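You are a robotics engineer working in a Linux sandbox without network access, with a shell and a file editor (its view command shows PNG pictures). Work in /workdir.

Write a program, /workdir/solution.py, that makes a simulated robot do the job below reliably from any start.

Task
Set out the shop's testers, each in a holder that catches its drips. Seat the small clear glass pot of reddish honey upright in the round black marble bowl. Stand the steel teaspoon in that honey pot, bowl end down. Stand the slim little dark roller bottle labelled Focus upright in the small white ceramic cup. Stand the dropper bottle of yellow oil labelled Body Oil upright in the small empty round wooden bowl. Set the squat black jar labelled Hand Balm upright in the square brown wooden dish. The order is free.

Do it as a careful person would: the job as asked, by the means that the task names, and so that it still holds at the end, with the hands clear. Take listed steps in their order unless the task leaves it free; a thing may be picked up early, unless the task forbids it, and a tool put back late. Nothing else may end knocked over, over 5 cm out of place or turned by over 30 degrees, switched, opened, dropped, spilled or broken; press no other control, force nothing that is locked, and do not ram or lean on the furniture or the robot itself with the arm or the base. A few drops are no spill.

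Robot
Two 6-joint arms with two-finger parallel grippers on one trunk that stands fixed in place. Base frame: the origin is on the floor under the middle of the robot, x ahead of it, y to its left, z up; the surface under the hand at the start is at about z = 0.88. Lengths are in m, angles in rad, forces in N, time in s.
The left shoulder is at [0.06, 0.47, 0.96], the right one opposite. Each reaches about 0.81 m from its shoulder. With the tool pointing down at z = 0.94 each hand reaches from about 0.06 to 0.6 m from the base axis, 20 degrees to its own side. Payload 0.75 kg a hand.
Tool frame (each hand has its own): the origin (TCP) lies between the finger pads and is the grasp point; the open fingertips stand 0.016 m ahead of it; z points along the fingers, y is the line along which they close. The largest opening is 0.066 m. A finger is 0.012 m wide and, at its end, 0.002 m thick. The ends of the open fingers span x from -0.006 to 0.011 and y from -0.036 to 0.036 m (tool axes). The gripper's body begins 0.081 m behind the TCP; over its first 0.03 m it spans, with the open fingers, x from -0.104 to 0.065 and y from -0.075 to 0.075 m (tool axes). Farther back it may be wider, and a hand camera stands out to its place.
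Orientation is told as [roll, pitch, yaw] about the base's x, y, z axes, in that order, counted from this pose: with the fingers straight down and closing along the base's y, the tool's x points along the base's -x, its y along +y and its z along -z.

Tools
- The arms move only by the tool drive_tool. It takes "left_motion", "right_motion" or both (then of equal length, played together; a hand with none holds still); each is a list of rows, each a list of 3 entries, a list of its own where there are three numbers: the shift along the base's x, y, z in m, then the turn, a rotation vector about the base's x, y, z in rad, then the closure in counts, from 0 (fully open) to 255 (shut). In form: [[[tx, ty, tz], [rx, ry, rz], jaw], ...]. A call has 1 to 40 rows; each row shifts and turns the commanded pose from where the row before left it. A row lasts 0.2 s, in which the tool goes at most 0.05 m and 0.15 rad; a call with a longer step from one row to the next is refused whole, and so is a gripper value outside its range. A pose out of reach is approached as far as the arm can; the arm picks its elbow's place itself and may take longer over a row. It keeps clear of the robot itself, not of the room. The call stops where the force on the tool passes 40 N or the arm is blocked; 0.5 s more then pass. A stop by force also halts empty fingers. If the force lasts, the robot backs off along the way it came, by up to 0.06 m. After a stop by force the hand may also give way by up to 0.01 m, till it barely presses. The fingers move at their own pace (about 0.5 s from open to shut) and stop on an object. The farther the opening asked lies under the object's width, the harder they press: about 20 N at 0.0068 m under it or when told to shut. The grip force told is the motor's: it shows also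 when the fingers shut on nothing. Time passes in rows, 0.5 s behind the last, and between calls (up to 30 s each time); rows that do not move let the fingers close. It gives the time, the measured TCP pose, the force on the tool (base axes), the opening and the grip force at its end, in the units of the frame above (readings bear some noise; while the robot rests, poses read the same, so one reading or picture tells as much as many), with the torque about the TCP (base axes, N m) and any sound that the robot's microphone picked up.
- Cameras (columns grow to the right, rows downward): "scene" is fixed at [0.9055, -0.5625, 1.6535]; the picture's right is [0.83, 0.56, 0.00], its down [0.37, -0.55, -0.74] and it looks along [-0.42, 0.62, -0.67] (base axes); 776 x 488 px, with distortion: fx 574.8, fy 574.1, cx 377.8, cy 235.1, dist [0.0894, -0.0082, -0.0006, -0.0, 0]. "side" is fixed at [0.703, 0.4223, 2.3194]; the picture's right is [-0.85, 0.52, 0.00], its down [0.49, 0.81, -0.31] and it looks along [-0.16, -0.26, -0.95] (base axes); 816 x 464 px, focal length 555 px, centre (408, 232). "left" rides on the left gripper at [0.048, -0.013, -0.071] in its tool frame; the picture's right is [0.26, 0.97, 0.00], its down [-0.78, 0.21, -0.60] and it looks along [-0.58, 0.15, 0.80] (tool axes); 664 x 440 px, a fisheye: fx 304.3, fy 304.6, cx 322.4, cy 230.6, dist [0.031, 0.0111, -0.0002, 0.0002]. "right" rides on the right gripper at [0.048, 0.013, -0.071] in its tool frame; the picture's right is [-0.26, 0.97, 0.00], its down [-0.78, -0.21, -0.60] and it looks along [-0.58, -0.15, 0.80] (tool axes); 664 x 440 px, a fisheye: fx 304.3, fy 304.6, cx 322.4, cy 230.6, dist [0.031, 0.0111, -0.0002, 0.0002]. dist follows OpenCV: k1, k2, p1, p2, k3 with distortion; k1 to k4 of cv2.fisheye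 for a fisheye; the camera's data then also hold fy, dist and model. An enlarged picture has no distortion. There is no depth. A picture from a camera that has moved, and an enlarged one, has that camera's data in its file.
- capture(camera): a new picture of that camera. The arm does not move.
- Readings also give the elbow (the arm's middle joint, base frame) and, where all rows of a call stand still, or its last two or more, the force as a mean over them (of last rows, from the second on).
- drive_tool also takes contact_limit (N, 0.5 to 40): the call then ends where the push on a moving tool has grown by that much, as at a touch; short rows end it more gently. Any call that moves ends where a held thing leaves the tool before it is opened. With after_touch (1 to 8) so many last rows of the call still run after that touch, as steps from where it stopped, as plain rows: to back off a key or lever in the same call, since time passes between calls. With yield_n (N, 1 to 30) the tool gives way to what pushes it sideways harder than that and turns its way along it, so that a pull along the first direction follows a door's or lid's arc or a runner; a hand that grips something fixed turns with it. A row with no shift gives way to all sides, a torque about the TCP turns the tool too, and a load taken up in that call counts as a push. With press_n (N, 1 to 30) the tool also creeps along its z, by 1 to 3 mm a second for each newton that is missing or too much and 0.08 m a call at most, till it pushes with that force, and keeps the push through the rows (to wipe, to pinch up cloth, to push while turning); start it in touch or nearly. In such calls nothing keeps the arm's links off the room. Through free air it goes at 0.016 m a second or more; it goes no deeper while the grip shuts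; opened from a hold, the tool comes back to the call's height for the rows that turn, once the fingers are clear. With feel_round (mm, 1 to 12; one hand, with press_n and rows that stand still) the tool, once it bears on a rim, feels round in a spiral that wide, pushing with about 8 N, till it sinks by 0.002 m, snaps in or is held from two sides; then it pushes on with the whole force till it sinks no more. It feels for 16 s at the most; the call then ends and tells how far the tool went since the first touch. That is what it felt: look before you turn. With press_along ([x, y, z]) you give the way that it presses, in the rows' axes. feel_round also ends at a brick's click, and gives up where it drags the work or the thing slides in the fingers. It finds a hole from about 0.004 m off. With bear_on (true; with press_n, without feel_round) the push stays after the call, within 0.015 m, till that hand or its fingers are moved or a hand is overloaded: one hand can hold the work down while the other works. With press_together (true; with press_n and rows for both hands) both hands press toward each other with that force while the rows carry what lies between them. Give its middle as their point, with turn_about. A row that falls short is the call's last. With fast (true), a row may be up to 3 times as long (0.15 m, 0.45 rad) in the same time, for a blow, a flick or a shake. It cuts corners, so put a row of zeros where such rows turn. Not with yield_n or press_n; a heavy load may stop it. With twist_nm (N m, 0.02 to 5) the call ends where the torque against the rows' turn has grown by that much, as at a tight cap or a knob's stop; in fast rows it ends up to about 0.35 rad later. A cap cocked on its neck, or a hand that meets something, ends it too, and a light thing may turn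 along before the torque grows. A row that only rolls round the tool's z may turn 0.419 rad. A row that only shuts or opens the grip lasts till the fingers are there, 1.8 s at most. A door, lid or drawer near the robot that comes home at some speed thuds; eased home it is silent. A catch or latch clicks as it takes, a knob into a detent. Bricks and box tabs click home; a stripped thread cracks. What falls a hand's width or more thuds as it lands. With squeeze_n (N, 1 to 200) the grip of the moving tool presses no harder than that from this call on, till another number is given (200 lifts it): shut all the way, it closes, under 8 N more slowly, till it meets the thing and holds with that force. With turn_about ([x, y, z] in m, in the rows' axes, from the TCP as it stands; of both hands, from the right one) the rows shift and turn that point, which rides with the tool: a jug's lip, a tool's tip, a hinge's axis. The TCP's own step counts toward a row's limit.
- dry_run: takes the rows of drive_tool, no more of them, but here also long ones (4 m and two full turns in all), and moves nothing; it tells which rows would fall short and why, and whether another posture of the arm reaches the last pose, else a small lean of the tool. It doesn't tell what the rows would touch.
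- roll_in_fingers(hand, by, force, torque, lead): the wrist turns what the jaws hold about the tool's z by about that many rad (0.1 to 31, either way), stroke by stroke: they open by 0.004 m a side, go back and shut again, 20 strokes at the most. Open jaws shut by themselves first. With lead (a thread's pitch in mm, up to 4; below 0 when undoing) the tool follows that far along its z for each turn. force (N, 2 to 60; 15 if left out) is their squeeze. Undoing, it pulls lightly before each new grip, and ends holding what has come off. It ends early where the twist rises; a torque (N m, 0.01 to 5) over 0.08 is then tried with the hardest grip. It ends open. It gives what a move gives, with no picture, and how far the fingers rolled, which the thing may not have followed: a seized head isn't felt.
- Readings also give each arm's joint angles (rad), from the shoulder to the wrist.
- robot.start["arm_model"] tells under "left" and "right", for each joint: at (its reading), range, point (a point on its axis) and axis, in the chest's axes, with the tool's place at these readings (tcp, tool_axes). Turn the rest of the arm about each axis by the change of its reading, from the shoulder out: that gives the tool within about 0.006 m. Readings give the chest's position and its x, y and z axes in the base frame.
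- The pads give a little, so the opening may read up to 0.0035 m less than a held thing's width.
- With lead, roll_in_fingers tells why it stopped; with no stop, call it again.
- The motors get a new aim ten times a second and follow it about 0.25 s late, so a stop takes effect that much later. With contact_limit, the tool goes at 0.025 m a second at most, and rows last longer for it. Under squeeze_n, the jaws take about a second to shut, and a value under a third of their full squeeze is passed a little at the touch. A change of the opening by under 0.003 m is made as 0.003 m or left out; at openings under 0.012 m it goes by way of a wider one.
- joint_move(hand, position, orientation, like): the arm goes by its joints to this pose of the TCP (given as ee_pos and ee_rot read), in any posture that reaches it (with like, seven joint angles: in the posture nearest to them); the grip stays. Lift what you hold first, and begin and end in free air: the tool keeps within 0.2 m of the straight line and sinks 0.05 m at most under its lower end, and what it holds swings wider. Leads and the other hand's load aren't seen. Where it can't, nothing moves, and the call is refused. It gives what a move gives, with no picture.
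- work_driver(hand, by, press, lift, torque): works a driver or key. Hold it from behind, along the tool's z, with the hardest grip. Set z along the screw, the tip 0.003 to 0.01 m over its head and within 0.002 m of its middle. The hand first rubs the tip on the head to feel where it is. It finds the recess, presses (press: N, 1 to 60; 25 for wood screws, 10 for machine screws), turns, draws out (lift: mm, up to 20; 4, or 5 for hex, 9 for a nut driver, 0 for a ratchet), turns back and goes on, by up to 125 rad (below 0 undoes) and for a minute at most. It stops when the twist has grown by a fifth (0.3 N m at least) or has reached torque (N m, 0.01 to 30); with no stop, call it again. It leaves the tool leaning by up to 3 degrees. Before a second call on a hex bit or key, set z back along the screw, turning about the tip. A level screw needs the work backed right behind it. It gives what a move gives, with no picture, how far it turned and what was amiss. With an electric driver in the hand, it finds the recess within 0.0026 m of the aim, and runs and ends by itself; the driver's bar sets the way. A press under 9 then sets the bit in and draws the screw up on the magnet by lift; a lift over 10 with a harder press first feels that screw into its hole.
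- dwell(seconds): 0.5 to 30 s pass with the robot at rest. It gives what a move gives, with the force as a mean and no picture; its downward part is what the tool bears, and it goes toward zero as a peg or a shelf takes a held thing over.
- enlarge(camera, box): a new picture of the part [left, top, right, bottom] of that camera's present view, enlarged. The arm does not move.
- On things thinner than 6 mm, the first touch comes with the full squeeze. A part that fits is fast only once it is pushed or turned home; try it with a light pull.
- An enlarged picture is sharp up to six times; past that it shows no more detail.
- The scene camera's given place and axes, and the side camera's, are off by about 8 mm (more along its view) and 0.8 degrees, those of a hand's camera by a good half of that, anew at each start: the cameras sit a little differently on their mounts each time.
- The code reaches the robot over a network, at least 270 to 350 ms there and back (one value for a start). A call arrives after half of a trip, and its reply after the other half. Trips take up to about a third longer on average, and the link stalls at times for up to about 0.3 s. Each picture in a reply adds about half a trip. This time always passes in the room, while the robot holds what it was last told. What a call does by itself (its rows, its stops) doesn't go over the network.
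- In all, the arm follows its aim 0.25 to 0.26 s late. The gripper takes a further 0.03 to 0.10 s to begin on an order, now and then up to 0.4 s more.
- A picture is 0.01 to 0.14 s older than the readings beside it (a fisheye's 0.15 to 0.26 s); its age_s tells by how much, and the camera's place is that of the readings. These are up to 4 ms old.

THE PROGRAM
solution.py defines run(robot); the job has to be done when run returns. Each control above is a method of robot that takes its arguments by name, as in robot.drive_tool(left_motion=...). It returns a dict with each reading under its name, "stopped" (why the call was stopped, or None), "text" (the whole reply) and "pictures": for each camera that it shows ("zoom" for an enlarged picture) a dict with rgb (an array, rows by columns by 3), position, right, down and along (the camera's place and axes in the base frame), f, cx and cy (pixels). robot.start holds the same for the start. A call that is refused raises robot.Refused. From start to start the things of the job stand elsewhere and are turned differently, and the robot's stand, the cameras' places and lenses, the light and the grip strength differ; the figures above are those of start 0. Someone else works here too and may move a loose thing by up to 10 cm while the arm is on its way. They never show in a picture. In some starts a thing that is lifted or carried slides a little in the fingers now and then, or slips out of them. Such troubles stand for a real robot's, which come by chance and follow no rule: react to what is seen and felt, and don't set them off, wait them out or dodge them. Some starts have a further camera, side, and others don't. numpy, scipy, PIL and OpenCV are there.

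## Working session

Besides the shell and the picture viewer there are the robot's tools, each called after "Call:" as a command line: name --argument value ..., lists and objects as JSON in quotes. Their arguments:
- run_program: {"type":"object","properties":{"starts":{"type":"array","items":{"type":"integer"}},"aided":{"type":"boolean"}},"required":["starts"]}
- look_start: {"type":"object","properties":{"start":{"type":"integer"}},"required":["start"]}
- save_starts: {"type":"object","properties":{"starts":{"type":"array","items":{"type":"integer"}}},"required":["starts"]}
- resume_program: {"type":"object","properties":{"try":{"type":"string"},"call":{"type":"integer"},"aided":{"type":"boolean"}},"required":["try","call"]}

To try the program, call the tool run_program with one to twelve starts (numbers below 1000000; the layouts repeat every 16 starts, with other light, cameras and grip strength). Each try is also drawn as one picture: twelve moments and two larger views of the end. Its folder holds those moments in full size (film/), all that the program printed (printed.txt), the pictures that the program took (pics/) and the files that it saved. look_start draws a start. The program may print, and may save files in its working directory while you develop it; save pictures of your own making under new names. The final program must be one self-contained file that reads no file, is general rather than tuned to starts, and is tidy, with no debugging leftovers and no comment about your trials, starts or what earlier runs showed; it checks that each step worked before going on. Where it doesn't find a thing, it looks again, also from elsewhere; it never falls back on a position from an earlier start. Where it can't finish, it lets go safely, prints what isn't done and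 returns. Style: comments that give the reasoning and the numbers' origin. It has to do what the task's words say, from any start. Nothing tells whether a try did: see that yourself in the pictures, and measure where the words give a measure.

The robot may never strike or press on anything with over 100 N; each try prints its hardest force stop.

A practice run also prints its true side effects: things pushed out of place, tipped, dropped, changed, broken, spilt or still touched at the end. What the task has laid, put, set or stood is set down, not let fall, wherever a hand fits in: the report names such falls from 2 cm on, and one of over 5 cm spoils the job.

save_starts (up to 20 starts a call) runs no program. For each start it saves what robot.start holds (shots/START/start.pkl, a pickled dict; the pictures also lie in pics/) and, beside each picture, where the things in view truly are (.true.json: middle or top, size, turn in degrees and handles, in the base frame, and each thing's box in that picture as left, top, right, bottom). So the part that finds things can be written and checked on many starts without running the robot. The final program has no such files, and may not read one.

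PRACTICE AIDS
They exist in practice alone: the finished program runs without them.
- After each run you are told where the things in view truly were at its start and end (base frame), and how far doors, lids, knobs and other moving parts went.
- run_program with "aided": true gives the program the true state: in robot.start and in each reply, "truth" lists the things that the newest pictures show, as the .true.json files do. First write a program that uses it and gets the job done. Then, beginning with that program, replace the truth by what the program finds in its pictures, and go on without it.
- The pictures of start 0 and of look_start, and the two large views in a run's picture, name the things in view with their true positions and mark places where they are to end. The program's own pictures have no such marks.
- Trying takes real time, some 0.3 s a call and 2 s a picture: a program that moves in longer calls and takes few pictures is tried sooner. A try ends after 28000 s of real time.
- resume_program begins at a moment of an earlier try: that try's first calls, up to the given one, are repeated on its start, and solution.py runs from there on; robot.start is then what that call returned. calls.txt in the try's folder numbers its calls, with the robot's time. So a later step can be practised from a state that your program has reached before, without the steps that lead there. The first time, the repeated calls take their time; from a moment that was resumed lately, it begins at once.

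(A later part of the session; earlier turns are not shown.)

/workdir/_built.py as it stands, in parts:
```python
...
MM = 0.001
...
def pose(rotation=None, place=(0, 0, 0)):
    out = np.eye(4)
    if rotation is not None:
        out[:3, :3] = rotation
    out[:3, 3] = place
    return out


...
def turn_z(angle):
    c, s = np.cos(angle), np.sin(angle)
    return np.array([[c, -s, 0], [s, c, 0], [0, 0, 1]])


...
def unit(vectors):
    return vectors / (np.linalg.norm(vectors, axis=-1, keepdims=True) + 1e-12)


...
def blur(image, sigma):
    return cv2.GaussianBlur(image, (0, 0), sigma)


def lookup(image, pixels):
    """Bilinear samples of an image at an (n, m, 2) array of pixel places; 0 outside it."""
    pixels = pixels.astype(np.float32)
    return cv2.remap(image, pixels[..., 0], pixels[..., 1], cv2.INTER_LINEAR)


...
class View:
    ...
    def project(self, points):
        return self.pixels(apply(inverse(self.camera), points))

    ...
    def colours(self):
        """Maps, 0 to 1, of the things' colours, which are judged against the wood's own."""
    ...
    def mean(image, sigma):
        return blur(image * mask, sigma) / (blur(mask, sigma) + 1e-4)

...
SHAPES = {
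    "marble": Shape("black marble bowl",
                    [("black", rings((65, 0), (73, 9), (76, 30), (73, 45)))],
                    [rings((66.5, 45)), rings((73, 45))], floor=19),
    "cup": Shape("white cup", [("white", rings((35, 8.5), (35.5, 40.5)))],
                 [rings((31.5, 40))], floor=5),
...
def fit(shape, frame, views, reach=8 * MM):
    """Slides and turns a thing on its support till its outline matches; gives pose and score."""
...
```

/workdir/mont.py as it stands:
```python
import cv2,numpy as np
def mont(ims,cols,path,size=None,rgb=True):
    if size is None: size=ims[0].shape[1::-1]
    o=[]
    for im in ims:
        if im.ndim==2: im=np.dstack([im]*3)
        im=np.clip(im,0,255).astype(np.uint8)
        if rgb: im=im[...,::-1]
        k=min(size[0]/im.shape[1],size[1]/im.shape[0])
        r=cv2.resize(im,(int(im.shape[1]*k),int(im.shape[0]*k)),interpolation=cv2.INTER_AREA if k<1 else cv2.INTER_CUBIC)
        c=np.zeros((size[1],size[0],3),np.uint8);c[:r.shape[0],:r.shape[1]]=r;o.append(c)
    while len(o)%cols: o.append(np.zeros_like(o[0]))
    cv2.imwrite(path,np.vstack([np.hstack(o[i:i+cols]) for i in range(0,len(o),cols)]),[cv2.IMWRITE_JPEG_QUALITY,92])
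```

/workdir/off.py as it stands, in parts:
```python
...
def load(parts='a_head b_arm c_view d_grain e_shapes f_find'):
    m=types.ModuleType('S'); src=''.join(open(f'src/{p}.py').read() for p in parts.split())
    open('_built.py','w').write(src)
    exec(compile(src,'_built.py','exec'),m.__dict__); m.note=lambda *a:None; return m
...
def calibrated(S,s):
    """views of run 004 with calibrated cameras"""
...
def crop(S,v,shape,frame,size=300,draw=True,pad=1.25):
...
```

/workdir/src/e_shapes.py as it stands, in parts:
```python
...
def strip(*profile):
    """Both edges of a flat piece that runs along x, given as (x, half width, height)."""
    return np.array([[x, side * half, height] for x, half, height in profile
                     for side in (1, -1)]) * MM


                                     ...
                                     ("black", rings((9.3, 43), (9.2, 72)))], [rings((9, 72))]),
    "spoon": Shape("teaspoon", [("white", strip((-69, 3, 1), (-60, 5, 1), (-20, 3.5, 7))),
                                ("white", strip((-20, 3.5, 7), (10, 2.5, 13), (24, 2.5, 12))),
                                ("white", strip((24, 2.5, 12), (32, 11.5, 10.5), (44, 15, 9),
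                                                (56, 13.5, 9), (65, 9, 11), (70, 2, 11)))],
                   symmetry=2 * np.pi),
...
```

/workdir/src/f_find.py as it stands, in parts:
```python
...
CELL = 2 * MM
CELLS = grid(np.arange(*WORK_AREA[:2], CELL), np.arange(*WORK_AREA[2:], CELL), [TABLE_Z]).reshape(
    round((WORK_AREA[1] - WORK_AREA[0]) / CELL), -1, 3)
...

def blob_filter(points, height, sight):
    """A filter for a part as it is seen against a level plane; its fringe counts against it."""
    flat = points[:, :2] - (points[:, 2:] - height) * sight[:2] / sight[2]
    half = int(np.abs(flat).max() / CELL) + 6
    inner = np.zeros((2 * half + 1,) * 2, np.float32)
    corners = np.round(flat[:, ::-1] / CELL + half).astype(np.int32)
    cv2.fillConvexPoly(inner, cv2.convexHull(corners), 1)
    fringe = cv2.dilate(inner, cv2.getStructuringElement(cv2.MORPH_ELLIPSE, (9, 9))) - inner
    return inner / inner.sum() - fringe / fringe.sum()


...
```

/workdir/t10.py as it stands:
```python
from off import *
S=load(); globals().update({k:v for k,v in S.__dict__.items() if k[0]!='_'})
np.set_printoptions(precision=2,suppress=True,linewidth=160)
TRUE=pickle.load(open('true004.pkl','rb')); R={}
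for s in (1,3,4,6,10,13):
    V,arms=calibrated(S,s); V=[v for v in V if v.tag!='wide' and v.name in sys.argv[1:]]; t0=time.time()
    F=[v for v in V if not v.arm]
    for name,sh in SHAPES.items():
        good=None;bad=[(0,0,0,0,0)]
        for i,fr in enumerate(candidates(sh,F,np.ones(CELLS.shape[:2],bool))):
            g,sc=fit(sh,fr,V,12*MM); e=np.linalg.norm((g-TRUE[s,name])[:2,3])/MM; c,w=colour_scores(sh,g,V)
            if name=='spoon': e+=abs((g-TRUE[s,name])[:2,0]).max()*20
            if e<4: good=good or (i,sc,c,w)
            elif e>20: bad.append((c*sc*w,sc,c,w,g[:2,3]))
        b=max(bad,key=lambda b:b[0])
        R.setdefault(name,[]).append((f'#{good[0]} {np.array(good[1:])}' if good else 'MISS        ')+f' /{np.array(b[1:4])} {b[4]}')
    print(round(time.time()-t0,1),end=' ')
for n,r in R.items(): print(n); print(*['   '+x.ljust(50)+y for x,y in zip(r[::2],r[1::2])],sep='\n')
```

View /workdir/v/a.jpg

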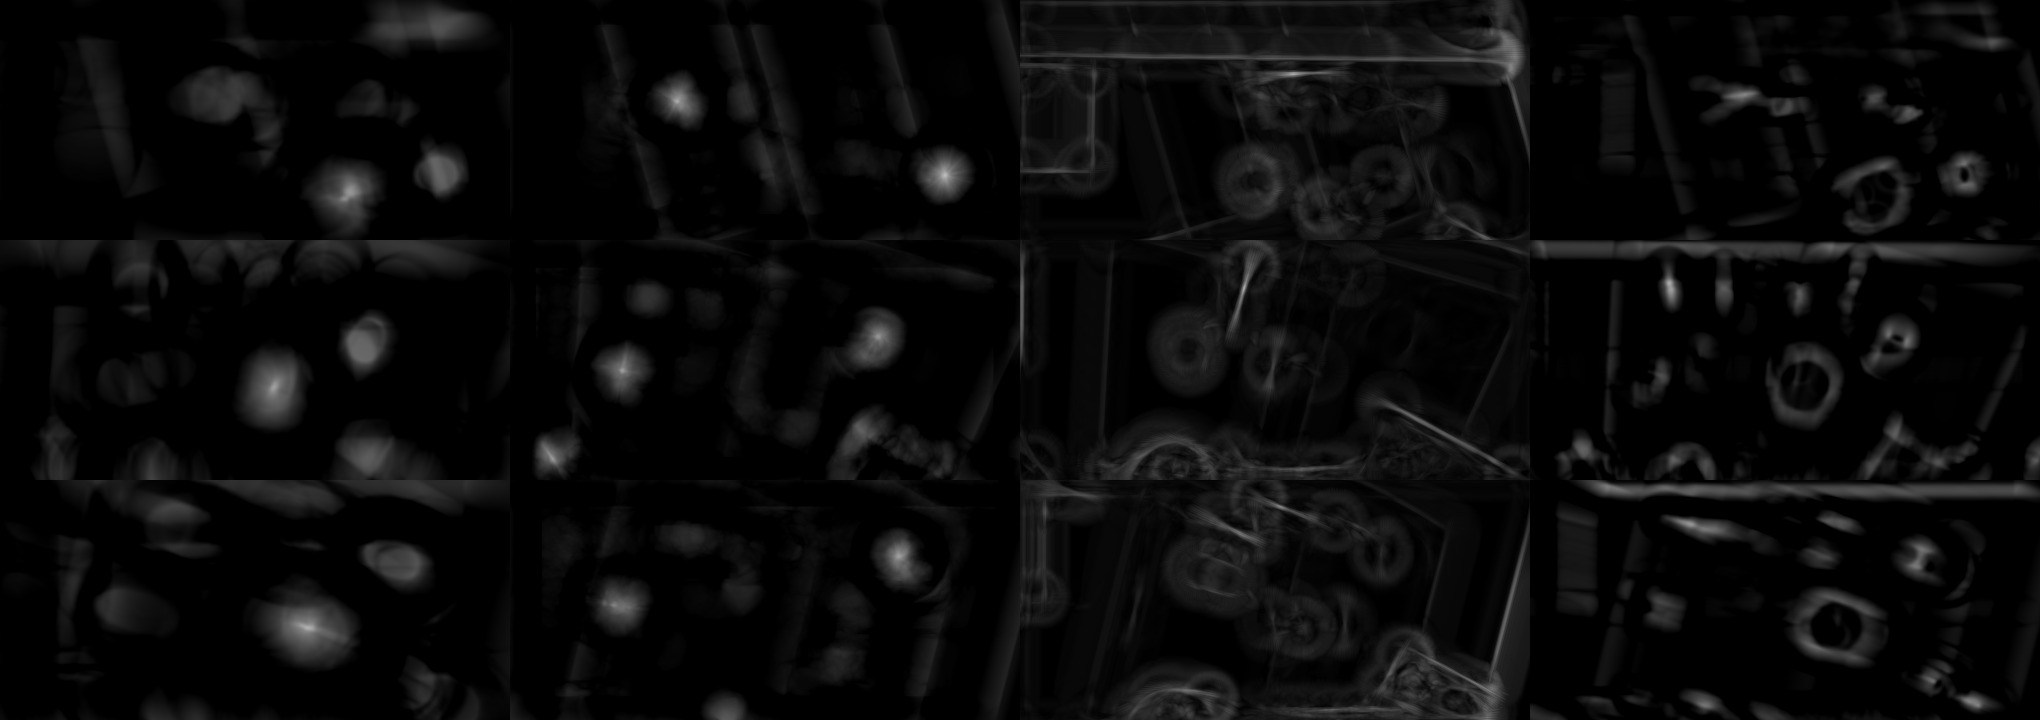

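```bash
cd /workdir && python - <<'E'
s=open('src/f_find.py').read()
a=s.index('def blob_filter(')
s=s[:a]+'''def blob_filters(points, height, sight):
    """Averaging filters for a part, as it is seen against a level plane, and for its fringe."""
    flat = points[:, :2] - (points[:, 2:] - height) * sight[:2] / sight[2]
    half = int(np.abs(flat).max() / CELL) + 6
    inner = np.zeros((2 * half + 1,) * 2, np.float32)
    corners = np.round(flat[:, ::-1] / CELL + half).astype(np.int32)
    cv2.fillConvexPoly(inner, cv2.convexHull(corners), 1)
    fringe = cv2.dilate(inner, cv2.getStructuringElement(cv2.MORPH_ELLIPSE, (9, 9))) - inner
    return inner / inner.sum(), fringe / fringe.sum()


def candidates(shape, views, allowed, count=10):
    """The poses on allowed cells at which a thing's colours stand out most from the table's."""
    yaws = np.arange(0, shape.symmetry or 1e-3, 6 * MM / shape.radius)
    total, weight = np.zeros((len(yaws), *allowed.shape), np.float32), 0
    for view in views:
        for colour, points in shape.parts:
            height = points[:, 2].mean()
            pixels = view.project(CELLS + [0, 0, height])
            clear = lookup(view.clear, pixels)
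            if colour is None or not clear[allowed].any():
                continue
            own = lookup(view.colours[colour], pixels)
            table = lookup(view.colours["table"], pixels) * (1 - own)
            layers = (own - 0.5) * clear, (table - 0.5) * clear       # what is unseen counts 0
            sight = np.mean(unit(CELLS[allowed & (clear > 0)] - view.camera[:3, 3]), 0)
            weight = weight + blur(clear, shape.radius / CELL / 2)
            for response, yaw in zip(total, yaws):
                for layer, kernel in zip(layers, blob_filters(points @ turn_z(yaw).T, height, sight)):
                    response += cv2.filter2D(layer, -1, kernel, borderType=cv2.BORDER_CONSTANT)
    best = np.float32(total.max(0) / np.maximum(weight, 1) * allowed)
    peaks = np.argwhere((best == cv2.dilate(best, np.ones((13, 13)))) & (best > 0.1))
    peaks = sorted(peaks, key=lambda cell: -best[tuple(cell)])[:count]
    return [pose(turn_z(yaws[total[:, i, j].argmax()]), CELLS[i, j]) for i, j in peaks]


'''
open('src/f_find.py','w').write(s)
E
python t10.py scene > o1 & cd /workdir; python t10.py scene left right; wait; cat o1
```

```text
10.3 10.0 10.1 10.0 10.0 10.6 marble
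   #0 [1.08 0.95 0.61] /[0.15 0.43 0.82] [0.54 0.29] #0 [1.17 0.96 0.66] /[0.18 0.48 0.8 ] [0.46 0.16]
   #0 [1.06 0.96 0.69] /[0.19 0.53 0.75] [0.37 0.26] #0 [1.18 0.96 0.7 ] /[0.57 0.51 0.45] [ 0.71 -0.2 ]
   #0 [1.17 0.92 0.72] /[0.57 0.52 0.45] [ 0.71 -0.16]#0 [1.19 0.96 0.69] /[0.58 0.49 0.46] [ 0.71 -0.21]
cup
   #0 [1.34 0.92 0.94] /[0.33 1.   0.3 ] [ 0.38 -0.44]#0 [1.45 0.91 0.86] /[0.17 0.97 0.44] [ 0.43 -0.58]
   #0 [1.38 0.94 0.91] /[0.27 0.99 0.3 ] [ 0.44 -0.54]#0 [1.42 0.88 0.89] /[0.28 0.99 0.35] [ 0.44 -0.54]
   #0 [1.31 0.85 0.78] /[0.35 0.43 0.59] [0.67 0.4 ] #0 [1.29 0.89 0.89] /[0.26 1.   0.2 ] [ 0.42 -0.54]
wooden
   #0 [1.12 0.8  0.69] /[0.18 0.76 0.83] [ 0.42 -0.2 ]#0 [1.19 0.85 0.67] /[0.12 0.76 0.76] [ 0.48 -0.32]
   #0 [1.11 0.85 0.66] /[0.14 0.6  0.93] [ 0.47 -0.31]#0 [1.13 0.82 0.64] /[0.24 0.78 0.73] [ 0.41 -0.39]
   #0 [1.15 0.84 0.67] /[0.17 0.65 0.82] [ 0.48 -0.28]#0 [1.15 0.86 0.69] /[0.15 0.69 0.84] [ 0.47 -0.29]
dish
   #1 [0.84 0.85 0.73] /[0.24 0.69 0.61] [0.57 0.3 ] #2 [0.84 0.83 0.66] /[0.24 0.72 0.57] [0.42 0.17]
   #2 [0.83 0.84 0.77] /[0.21 0.72 0.65] [0.38 0.22] #0 [0.89 0.87 0.75] /[0.36 0.74 0.5 ] [0.43 0.28]
   #0 [0.81 0.8  0.78] /[0.3  0.75 0.5 ] [0.45 0.27] #1 [0.87 0.8  0.85] /[0.31 0.79 0.56] [0.44 0.27]
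pot
   #0 [0.77 0.86 0.83] /[0 0 0] 0                    #0 [0.74 0.84 0.86] /[0 0 0] 0
   #0 [0.62 0.88 0.83] /[0 0 0] 0                    #0 [0.67 0.84 0.81] /[0 0 0] 0
   #0 [0.78 0.94 0.79] /[0 0 0] 0                    #0 [0.73 0.86 0.82] /[0.15 0.   0.79] [ 0.65 -0.36]
jar
   #0 [1.11 0.95 0.84] /[0.43 0.89 0.37] [0.58 0.33] #0 [1.13 0.97 0.91] /[0.33 0.92 0.4 ] [0.42 0.19]
   #0 [1.02 0.97 0.85] /[0.22 0.91 0.36] [0.38 0.21] #0 [1.06 0.98 0.9 ] /[0.63 0.45 0.73] [0.36 0.04]
   #0 [1.14 0.99 0.96] /[0.38 0.91 0.4 ] [0.47 0.25] #0 [1.08 0.97 0.93] /[0.38 0.93 0.35] [0.46 0.27]
dropper
   #0 [0.94 0.98 0.74] /[0.12 0.46 0.65] [ 0.4  -0.09]#2 [0.89 0.98 0.66] /[0.12 0.37 0.8 ] [ 0.36 -0.17]
   #0 [0.89 0.98 0.63] /[0.25 0.53 0.38] [ 0.3  -0.11]#0 [0.93 0.97 0.66] /[0.2  0.5  0.67] [ 0.7  -0.47]
   #0 [0.91 0.98 0.64] /[0.32 0.26 0.75] [ 0.66 -0.35]#0 [0.9  0.98 0.73] /[0.18 0.3  0.67] [ 0.61 -0.4 ]
roller
   #0 [1.18 0.99 0.92] /[0.17 0.84 0.53] [ 0.4  -0.12]#0 [1.07 1.   0.91] /[0.16 0.86 0.54] [ 0.32 -0.27]
   #0 [1.12 1.   0.82] /[0.19 0.86 0.54] [ 0.32 -0.22]#0 [1.16 1.   0.91] /[0.16 0.75 0.61] [ 0.33 -0.23]
   #0 [1.13 0.99 0.86] /[0.18 0.84 0.62] [ 0.33 -0.19]#0 [1.09 1.   0.92] /[0.23 0.89 0.57] [ 0.32 -0.23]
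spoon
   #0 [1.24 0.93 0.94] /[0.53 0.55 0.73] [0.36 0.04] #0 [1.13 0.91 0.9 ] /[0.36 0.33 0.93] [ 0.35 -0.12]
   MISS         /[0.45 0.4  0.59] [ 0.64 -0.21]      #0 [1.06 0.9  0.91] /[0.42 0.5  0.52] [0.66 0.05]
   #0 [1.09 0.95 0.8 ] /[0.35 0.4  0.5 ] [0.25 0.16] #0 [1.02 0.87 0.96] /[0.43 0.39 0.53] [0.66 0.04]
7.9 7.8 7.7 7.9 7.7 7.8 marble
   #0 [1.15 0.95 0.77] /[0.2  0.51 0.91] [0.56 0.3 ] #0 [1.27 0.99 0.79] /[0.21 0.82 0.72] [0.22 0.08]
   #0 [1.13 0.98 0.86] /[0.32 0.43 0.98] [0.37 0.26] #0 [1.29 0.99 0.74] /[0.67 0.75 0.57] [ 0.71 -0.2 ]
   #0 [1.38 0.87 0.75] /[0.69 0.67 0.62] [ 0.71 -0.16]#0 [1.41 1.   0.76] /[0.85 0.71 0.75] [ 0.71 -0.21]
cup
   #0 [1.39 0.99 0.97] /[0.28 0.99 0.37] [ 0.38 -0.43]#0 [1.43 0.92 0.98] /[0.25 0.72 0.48] [0.7  0.04]
   #0 [1.54 1.   0.87] /[0.38 0.65 0.65] [0.6  0.24] #0 [1.52 0.8  0.84] /[0.26 0.87 0.5 ] [ 0.45 -0.54]
   #0 [1.47 0.77 0.69] /[0.32 0.82 0.5 ] [0.7  0.12] #0 [1.47 0.95 0.94] /[0.29 1.   0.3 ] [ 0.3  -0.53]
wooden
   #0 [1.21 0.95 0.94] /[0.27 0.96 0.82] [ 0.42 -0.2 ]#0 [1.16 0.86 0.75] /[0.31 0.91 0.94] [ 0.49 -0.33]
   #0 [1.23 0.92 0.86] /[0.34 0.86 0.86] [ 0.69 -0.52]#0 [1.15 0.82 0.62] /[0.36 0.88 0.86] [ 0.41 -0.4 ]
   #0 [1.18 0.87 0.76] /[0.28 0.79 0.96] [ 0.48 -0.28]#0 [1.16 0.96 0.72] /[0.32 0.8  0.94] [ 0.47 -0.29]
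dish
   #1 [0.92 0.96 0.67] /[0.46 0.92 0.85] [0.57 0.31] #2 [1.03 0.91 0.66] /[1.2  0.72 0.86] [ 0.65 -0.48]
   #2 [0.79 0.86 0.7 ] /[0.88 0.69 0.95] [ 0.69 -0.57]#0 [1.14 0.83 0.68] /[1.   0.56 0.69] [ 0.69 -0.33]
   #0 [0.85 0.82 0.87] /[0.96 0.46 1.  ] [ 0.7  -0.32]#1 [1.07 0.75 0.92] /[0.53 0.92 0.66] [0.43 0.27]
pot
   #0 [0.79 0.96 1.  ] /[0 0 0] 0                    #0 [0.87 0.99 0.96] /[0 0 0] 0
   #0 [0.69 0.99 0.95] /[0 0 0] 0                    #0 [0.81 0.98 0.97] /[0 0 0] 0
   #0 [0.84 0.98 0.97] /[0 0 0] 0                    #0 [0.85 0.99 0.88] /[0 0 0] 0
jar
   #0 [1.02 0.97 0.86] /[0.43 0.97 0.52] [0.59 0.32] #0 [1.19 1.   0.89] /[0.41 0.99 0.56] [0.43 0.19]
   #0 [1.12 0.99 0.79] /[0.41 0.97 0.53] [0.37 0.23] #0 [1.24 1.   0.95] /[0.7  0.59 0.95] [0.36 0.04]
   #0 [1.21 0.99 0.98] /[0.59 0.63 0.68] [0.62 0.27] #0 [1.27 1.   0.99] /[0.45 0.99 0.51] [0.45 0.28]
dropper
   #0 [1.21 1.   0.92] /[0.17 0.84 1.  ] [0.43 0.01] #2 [0.89 0.99 0.9 ] /[0.41 0.9  0.7 ] [ 0.69 -0.41]
   #0 [1.1  1.   0.78] /[0.3  1.   0.44] [ 0.37 -0.1 ]#0 [1.02 1.   0.98] /[0.55 1.   0.53] [ 0.69 -0.47]
   #0 [0.96 1.   1.  ] /[0.23 1.   0.81] [ 0.33 -0.21]#0 [1.02 1.   1.  ] /[0.17 0.77 0.98] [ 0.37 -0.14]
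roller
   #0 [1.22 1.   1.  ] /[0.46 0.8  0.88] [0.45 0.2 ] #0 [1.07 1.   1.  ] /[0.63 0.94 0.76] [ 0.67 -0.43]
   #0 [1.27 1.   0.75] /[0.39 0.84 0.64] [ 0.33 -0.22]#0 [1.26 0.99 0.99] /[0.4  0.96 0.69] [ 0.64 -0.37]
   #0 [1.27 1.   0.92] /[0.7  1.   0.32] [0.24 0.44] #0 [1.13 1.   0.96] /[0.34 1.   0.6 ] [ 0.32 -0.22]
spoon
   #0 [1.13 0.95 1.  ] /[0.58 0.52 0.99] [0.37 0.04] #0 [1.12 0.9  0.93] /[0.78 0.63 0.84] [0.58 0.24]
   MISS         /[1.04 0.95 0.46] [0.63 0.36]        #0 [1.07 0.9  0.88] /[0.55 0.87 0.49] [ 0.33 -0.5 ]
   #0 [1.15 0.93 0.8 ] /[0.4  0.4  0.58] [0.25 0.14] #0 [0.86 0.8  0.94] /[0.8  0.99 0.55] [ 0.68 -0.29]
```

```bash
cd /workdir && cat > t11.py <<'E'
from off import *
S=load(); globals().update({k:v for k,v in S.__dict__.items() if k[0]!='_'})
np.set_printoptions(precision=3,suppress=True,linewidth=160)
TRUE=pickle.load(open('true004.pkl','rb'))
V,arms=calibrated(S,4); F=[v for v in V if v.tag=='tile' and v.name=='scene']; sh=SHAPES['spoon']; T=TRUE[4,'spoon']; print(T[:2,3],T[:2,0])
ims=[crop(S,F[1],sh,T,pad=2)]
for fr in candidates(sh,F,np.ones(CELLS.shape[:2],bool)):
    g,sc=fit(sh,fr,F,12*MM); print(fr[:2,3],fr[:2,0],g[:2,3],g[:2,0],sc)
    if np.linalg.norm(fr[:2,3]-T[:2,3])<.05: ims+=[crop(S,F[1],sh,fr,pad=2),crop(S,F[1],sh,g,pad=2)]
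mont(ims,len(ims),'v/a.jpg')
E
python t11.py
```

```text
[ 0.273 -0.04 ] [-0.31  -0.951]
[0.562 0.394] [ 0.993 -0.114] [0.55  0.379] [ 0.971 -0.238] -0.013858777155488765
[0.476 0.416] [ 0.993 -0.114] [0.465 0.405] [ 0.96  -0.279] -0.00802134488842054
[0.494 0.412] [-0.921  0.389] [0.486 0.403] [-0.845  0.535] -0.0016027412861835918
[0.632 0.362] [0.441 0.897] [0.628 0.355] [0.435 0.901] 1.038717036492222
[0.642 0.38 ] [0.441 0.897] [0.639 0.374] [0.441 0.897] 0.876228390990912
[0.602 0.18 ] [-0.792  0.611] [0.608 0.175] [-0.769  0.64 ] 0.5632488552994911
[ 0.64  -0.224] [0.114 0.993] [ 0.639 -0.232] [0.229 0.973] 0.4742111846596082
[0.678 0.064] [ 0.086 -0.996] [0.676 0.072] [ 0.051 -0.999] 0.4021189073758923
[0.58  0.264] [0.441 0.897] [0.583 0.27 ] [0.441 0.897] 0.8401802076623358
[0.636 0.164] [ 0.959 -0.282] [0.623 0.166] [ 0.936 -0.352] 0.59032447412626
```

View /workdir/v/a.jpg

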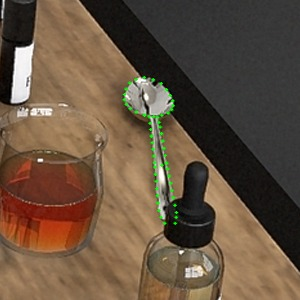

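```bash
cd /workdir && python - <<'E'
s=open('src/f_find.py').read()
s=s.replace("total.max(0) / np.maximum(weight, 1) * allowed","total.max(0) / (weight + len(shape.parts) / 2) * allowed").replace("count=10):","count=12):").replace("(best > 0.1))","(best > 0.05))")
open('src/f_find.py','w').write(s)
s=open('src/e_shapes.py').read()
s=s.replace('("white", strip(','("grey", strip(')
s=s.replace('''                                                (56, 13.5, 9), (65, 9, 11), (70, 2, 11)))],''','''                                               (56, 13.5, 9), (65, 9, 11), (70, 2, 11)))],''')
open('src/e_shapes.py','w').write(s)
E
python t10.py scene > o1 & cd /workdir; python t10.py scene left right | grep -A3 -E 'spoon|dish|drop'; wait; grep -A3 -E 'spoon' o1
```

```text
dish
   #1 [0.84 0.85 0.73] /[0.24 0.69 0.61] [0.57 0.3 ] #1 [0.84 0.83 0.66] /[0.24 0.72 0.57] [0.42 0.17]
   #2 [0.83 0.84 0.77] /[0.21 0.72 0.65] [0.38 0.22] #0 [0.89 0.87 0.75] /[0.36 0.74 0.5 ] [0.43 0.28]
   #0 [0.81 0.8  0.78] /[0.3  0.75 0.5 ] [0.45 0.27] #8 [0.87 0.8  0.85] /[0.31 0.79 0.56] [0.44 0.27]
--
dropper
   #0 [0.94 0.98 0.74] /[0.12 0.46 0.65] [ 0.4  -0.09]#2 [0.89 0.98 0.66] /[0.12 0.37 0.8 ] [ 0.36 -0.17]
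   #0 [0.89 0.98 0.63] /[0.25 0.53 0.38] [ 0.3  -0.11]#0 [0.93 0.97 0.66] /[0.2  0.5  0.67] [ 0.7  -0.47]
   #0 [0.91 0.98 0.64] /[0.32 0.26 0.75] [ 0.66 -0.35]#0 [0.9  0.98 0.73] /[0.07 0.36 0.7 ] [ 0.35 -0.25]
--
spoon
   #0 [1.24 0.95 0.94] /[0.53 0.56 0.73] [0.36 0.04] #0 [1.13 0.96 0.9 ] /[0.44 0.46 0.69] [0.61 0.27]
   #0 [1.02 1.   0.51] /[0.48 0.63 0.79] [ 0.28 -0.  ]#0 [1.06 0.94 0.91] /[0.44 0.49 0.88] [0.27 0.07]
   #0 [1.09 0.96 0.8 ] /[0.63 0.81 0.49] [ 0.25 -0.12]#0 [1.02 0.98 0.96] /[0.44 0.73 0.52] [ 0.25 -0.4 ]
spoon
   #0 [1.13 0.99 1.  ] /[0.58 0.55 0.99] [0.37 0.04] #0 [1.05 1.   0.93] /[0.76 0.62 0.89] [ 0.51 -0.38]
   #0 [1.01 1.   0.55] /[0.67 0.61 0.99] [ 0.67 -0.45]#0 [1.07 0.94 0.88] /[0.79 0.73 0.73] [ 0.43 -0.43]
   #0 [1.15 0.95 0.8 ] /[0.76 0.8  0.51] [ 0.25 -0.12]#0 [0.86 0.99 0.94] /[0.72 0.91 0.57] [ 0.67 -0.28]
```

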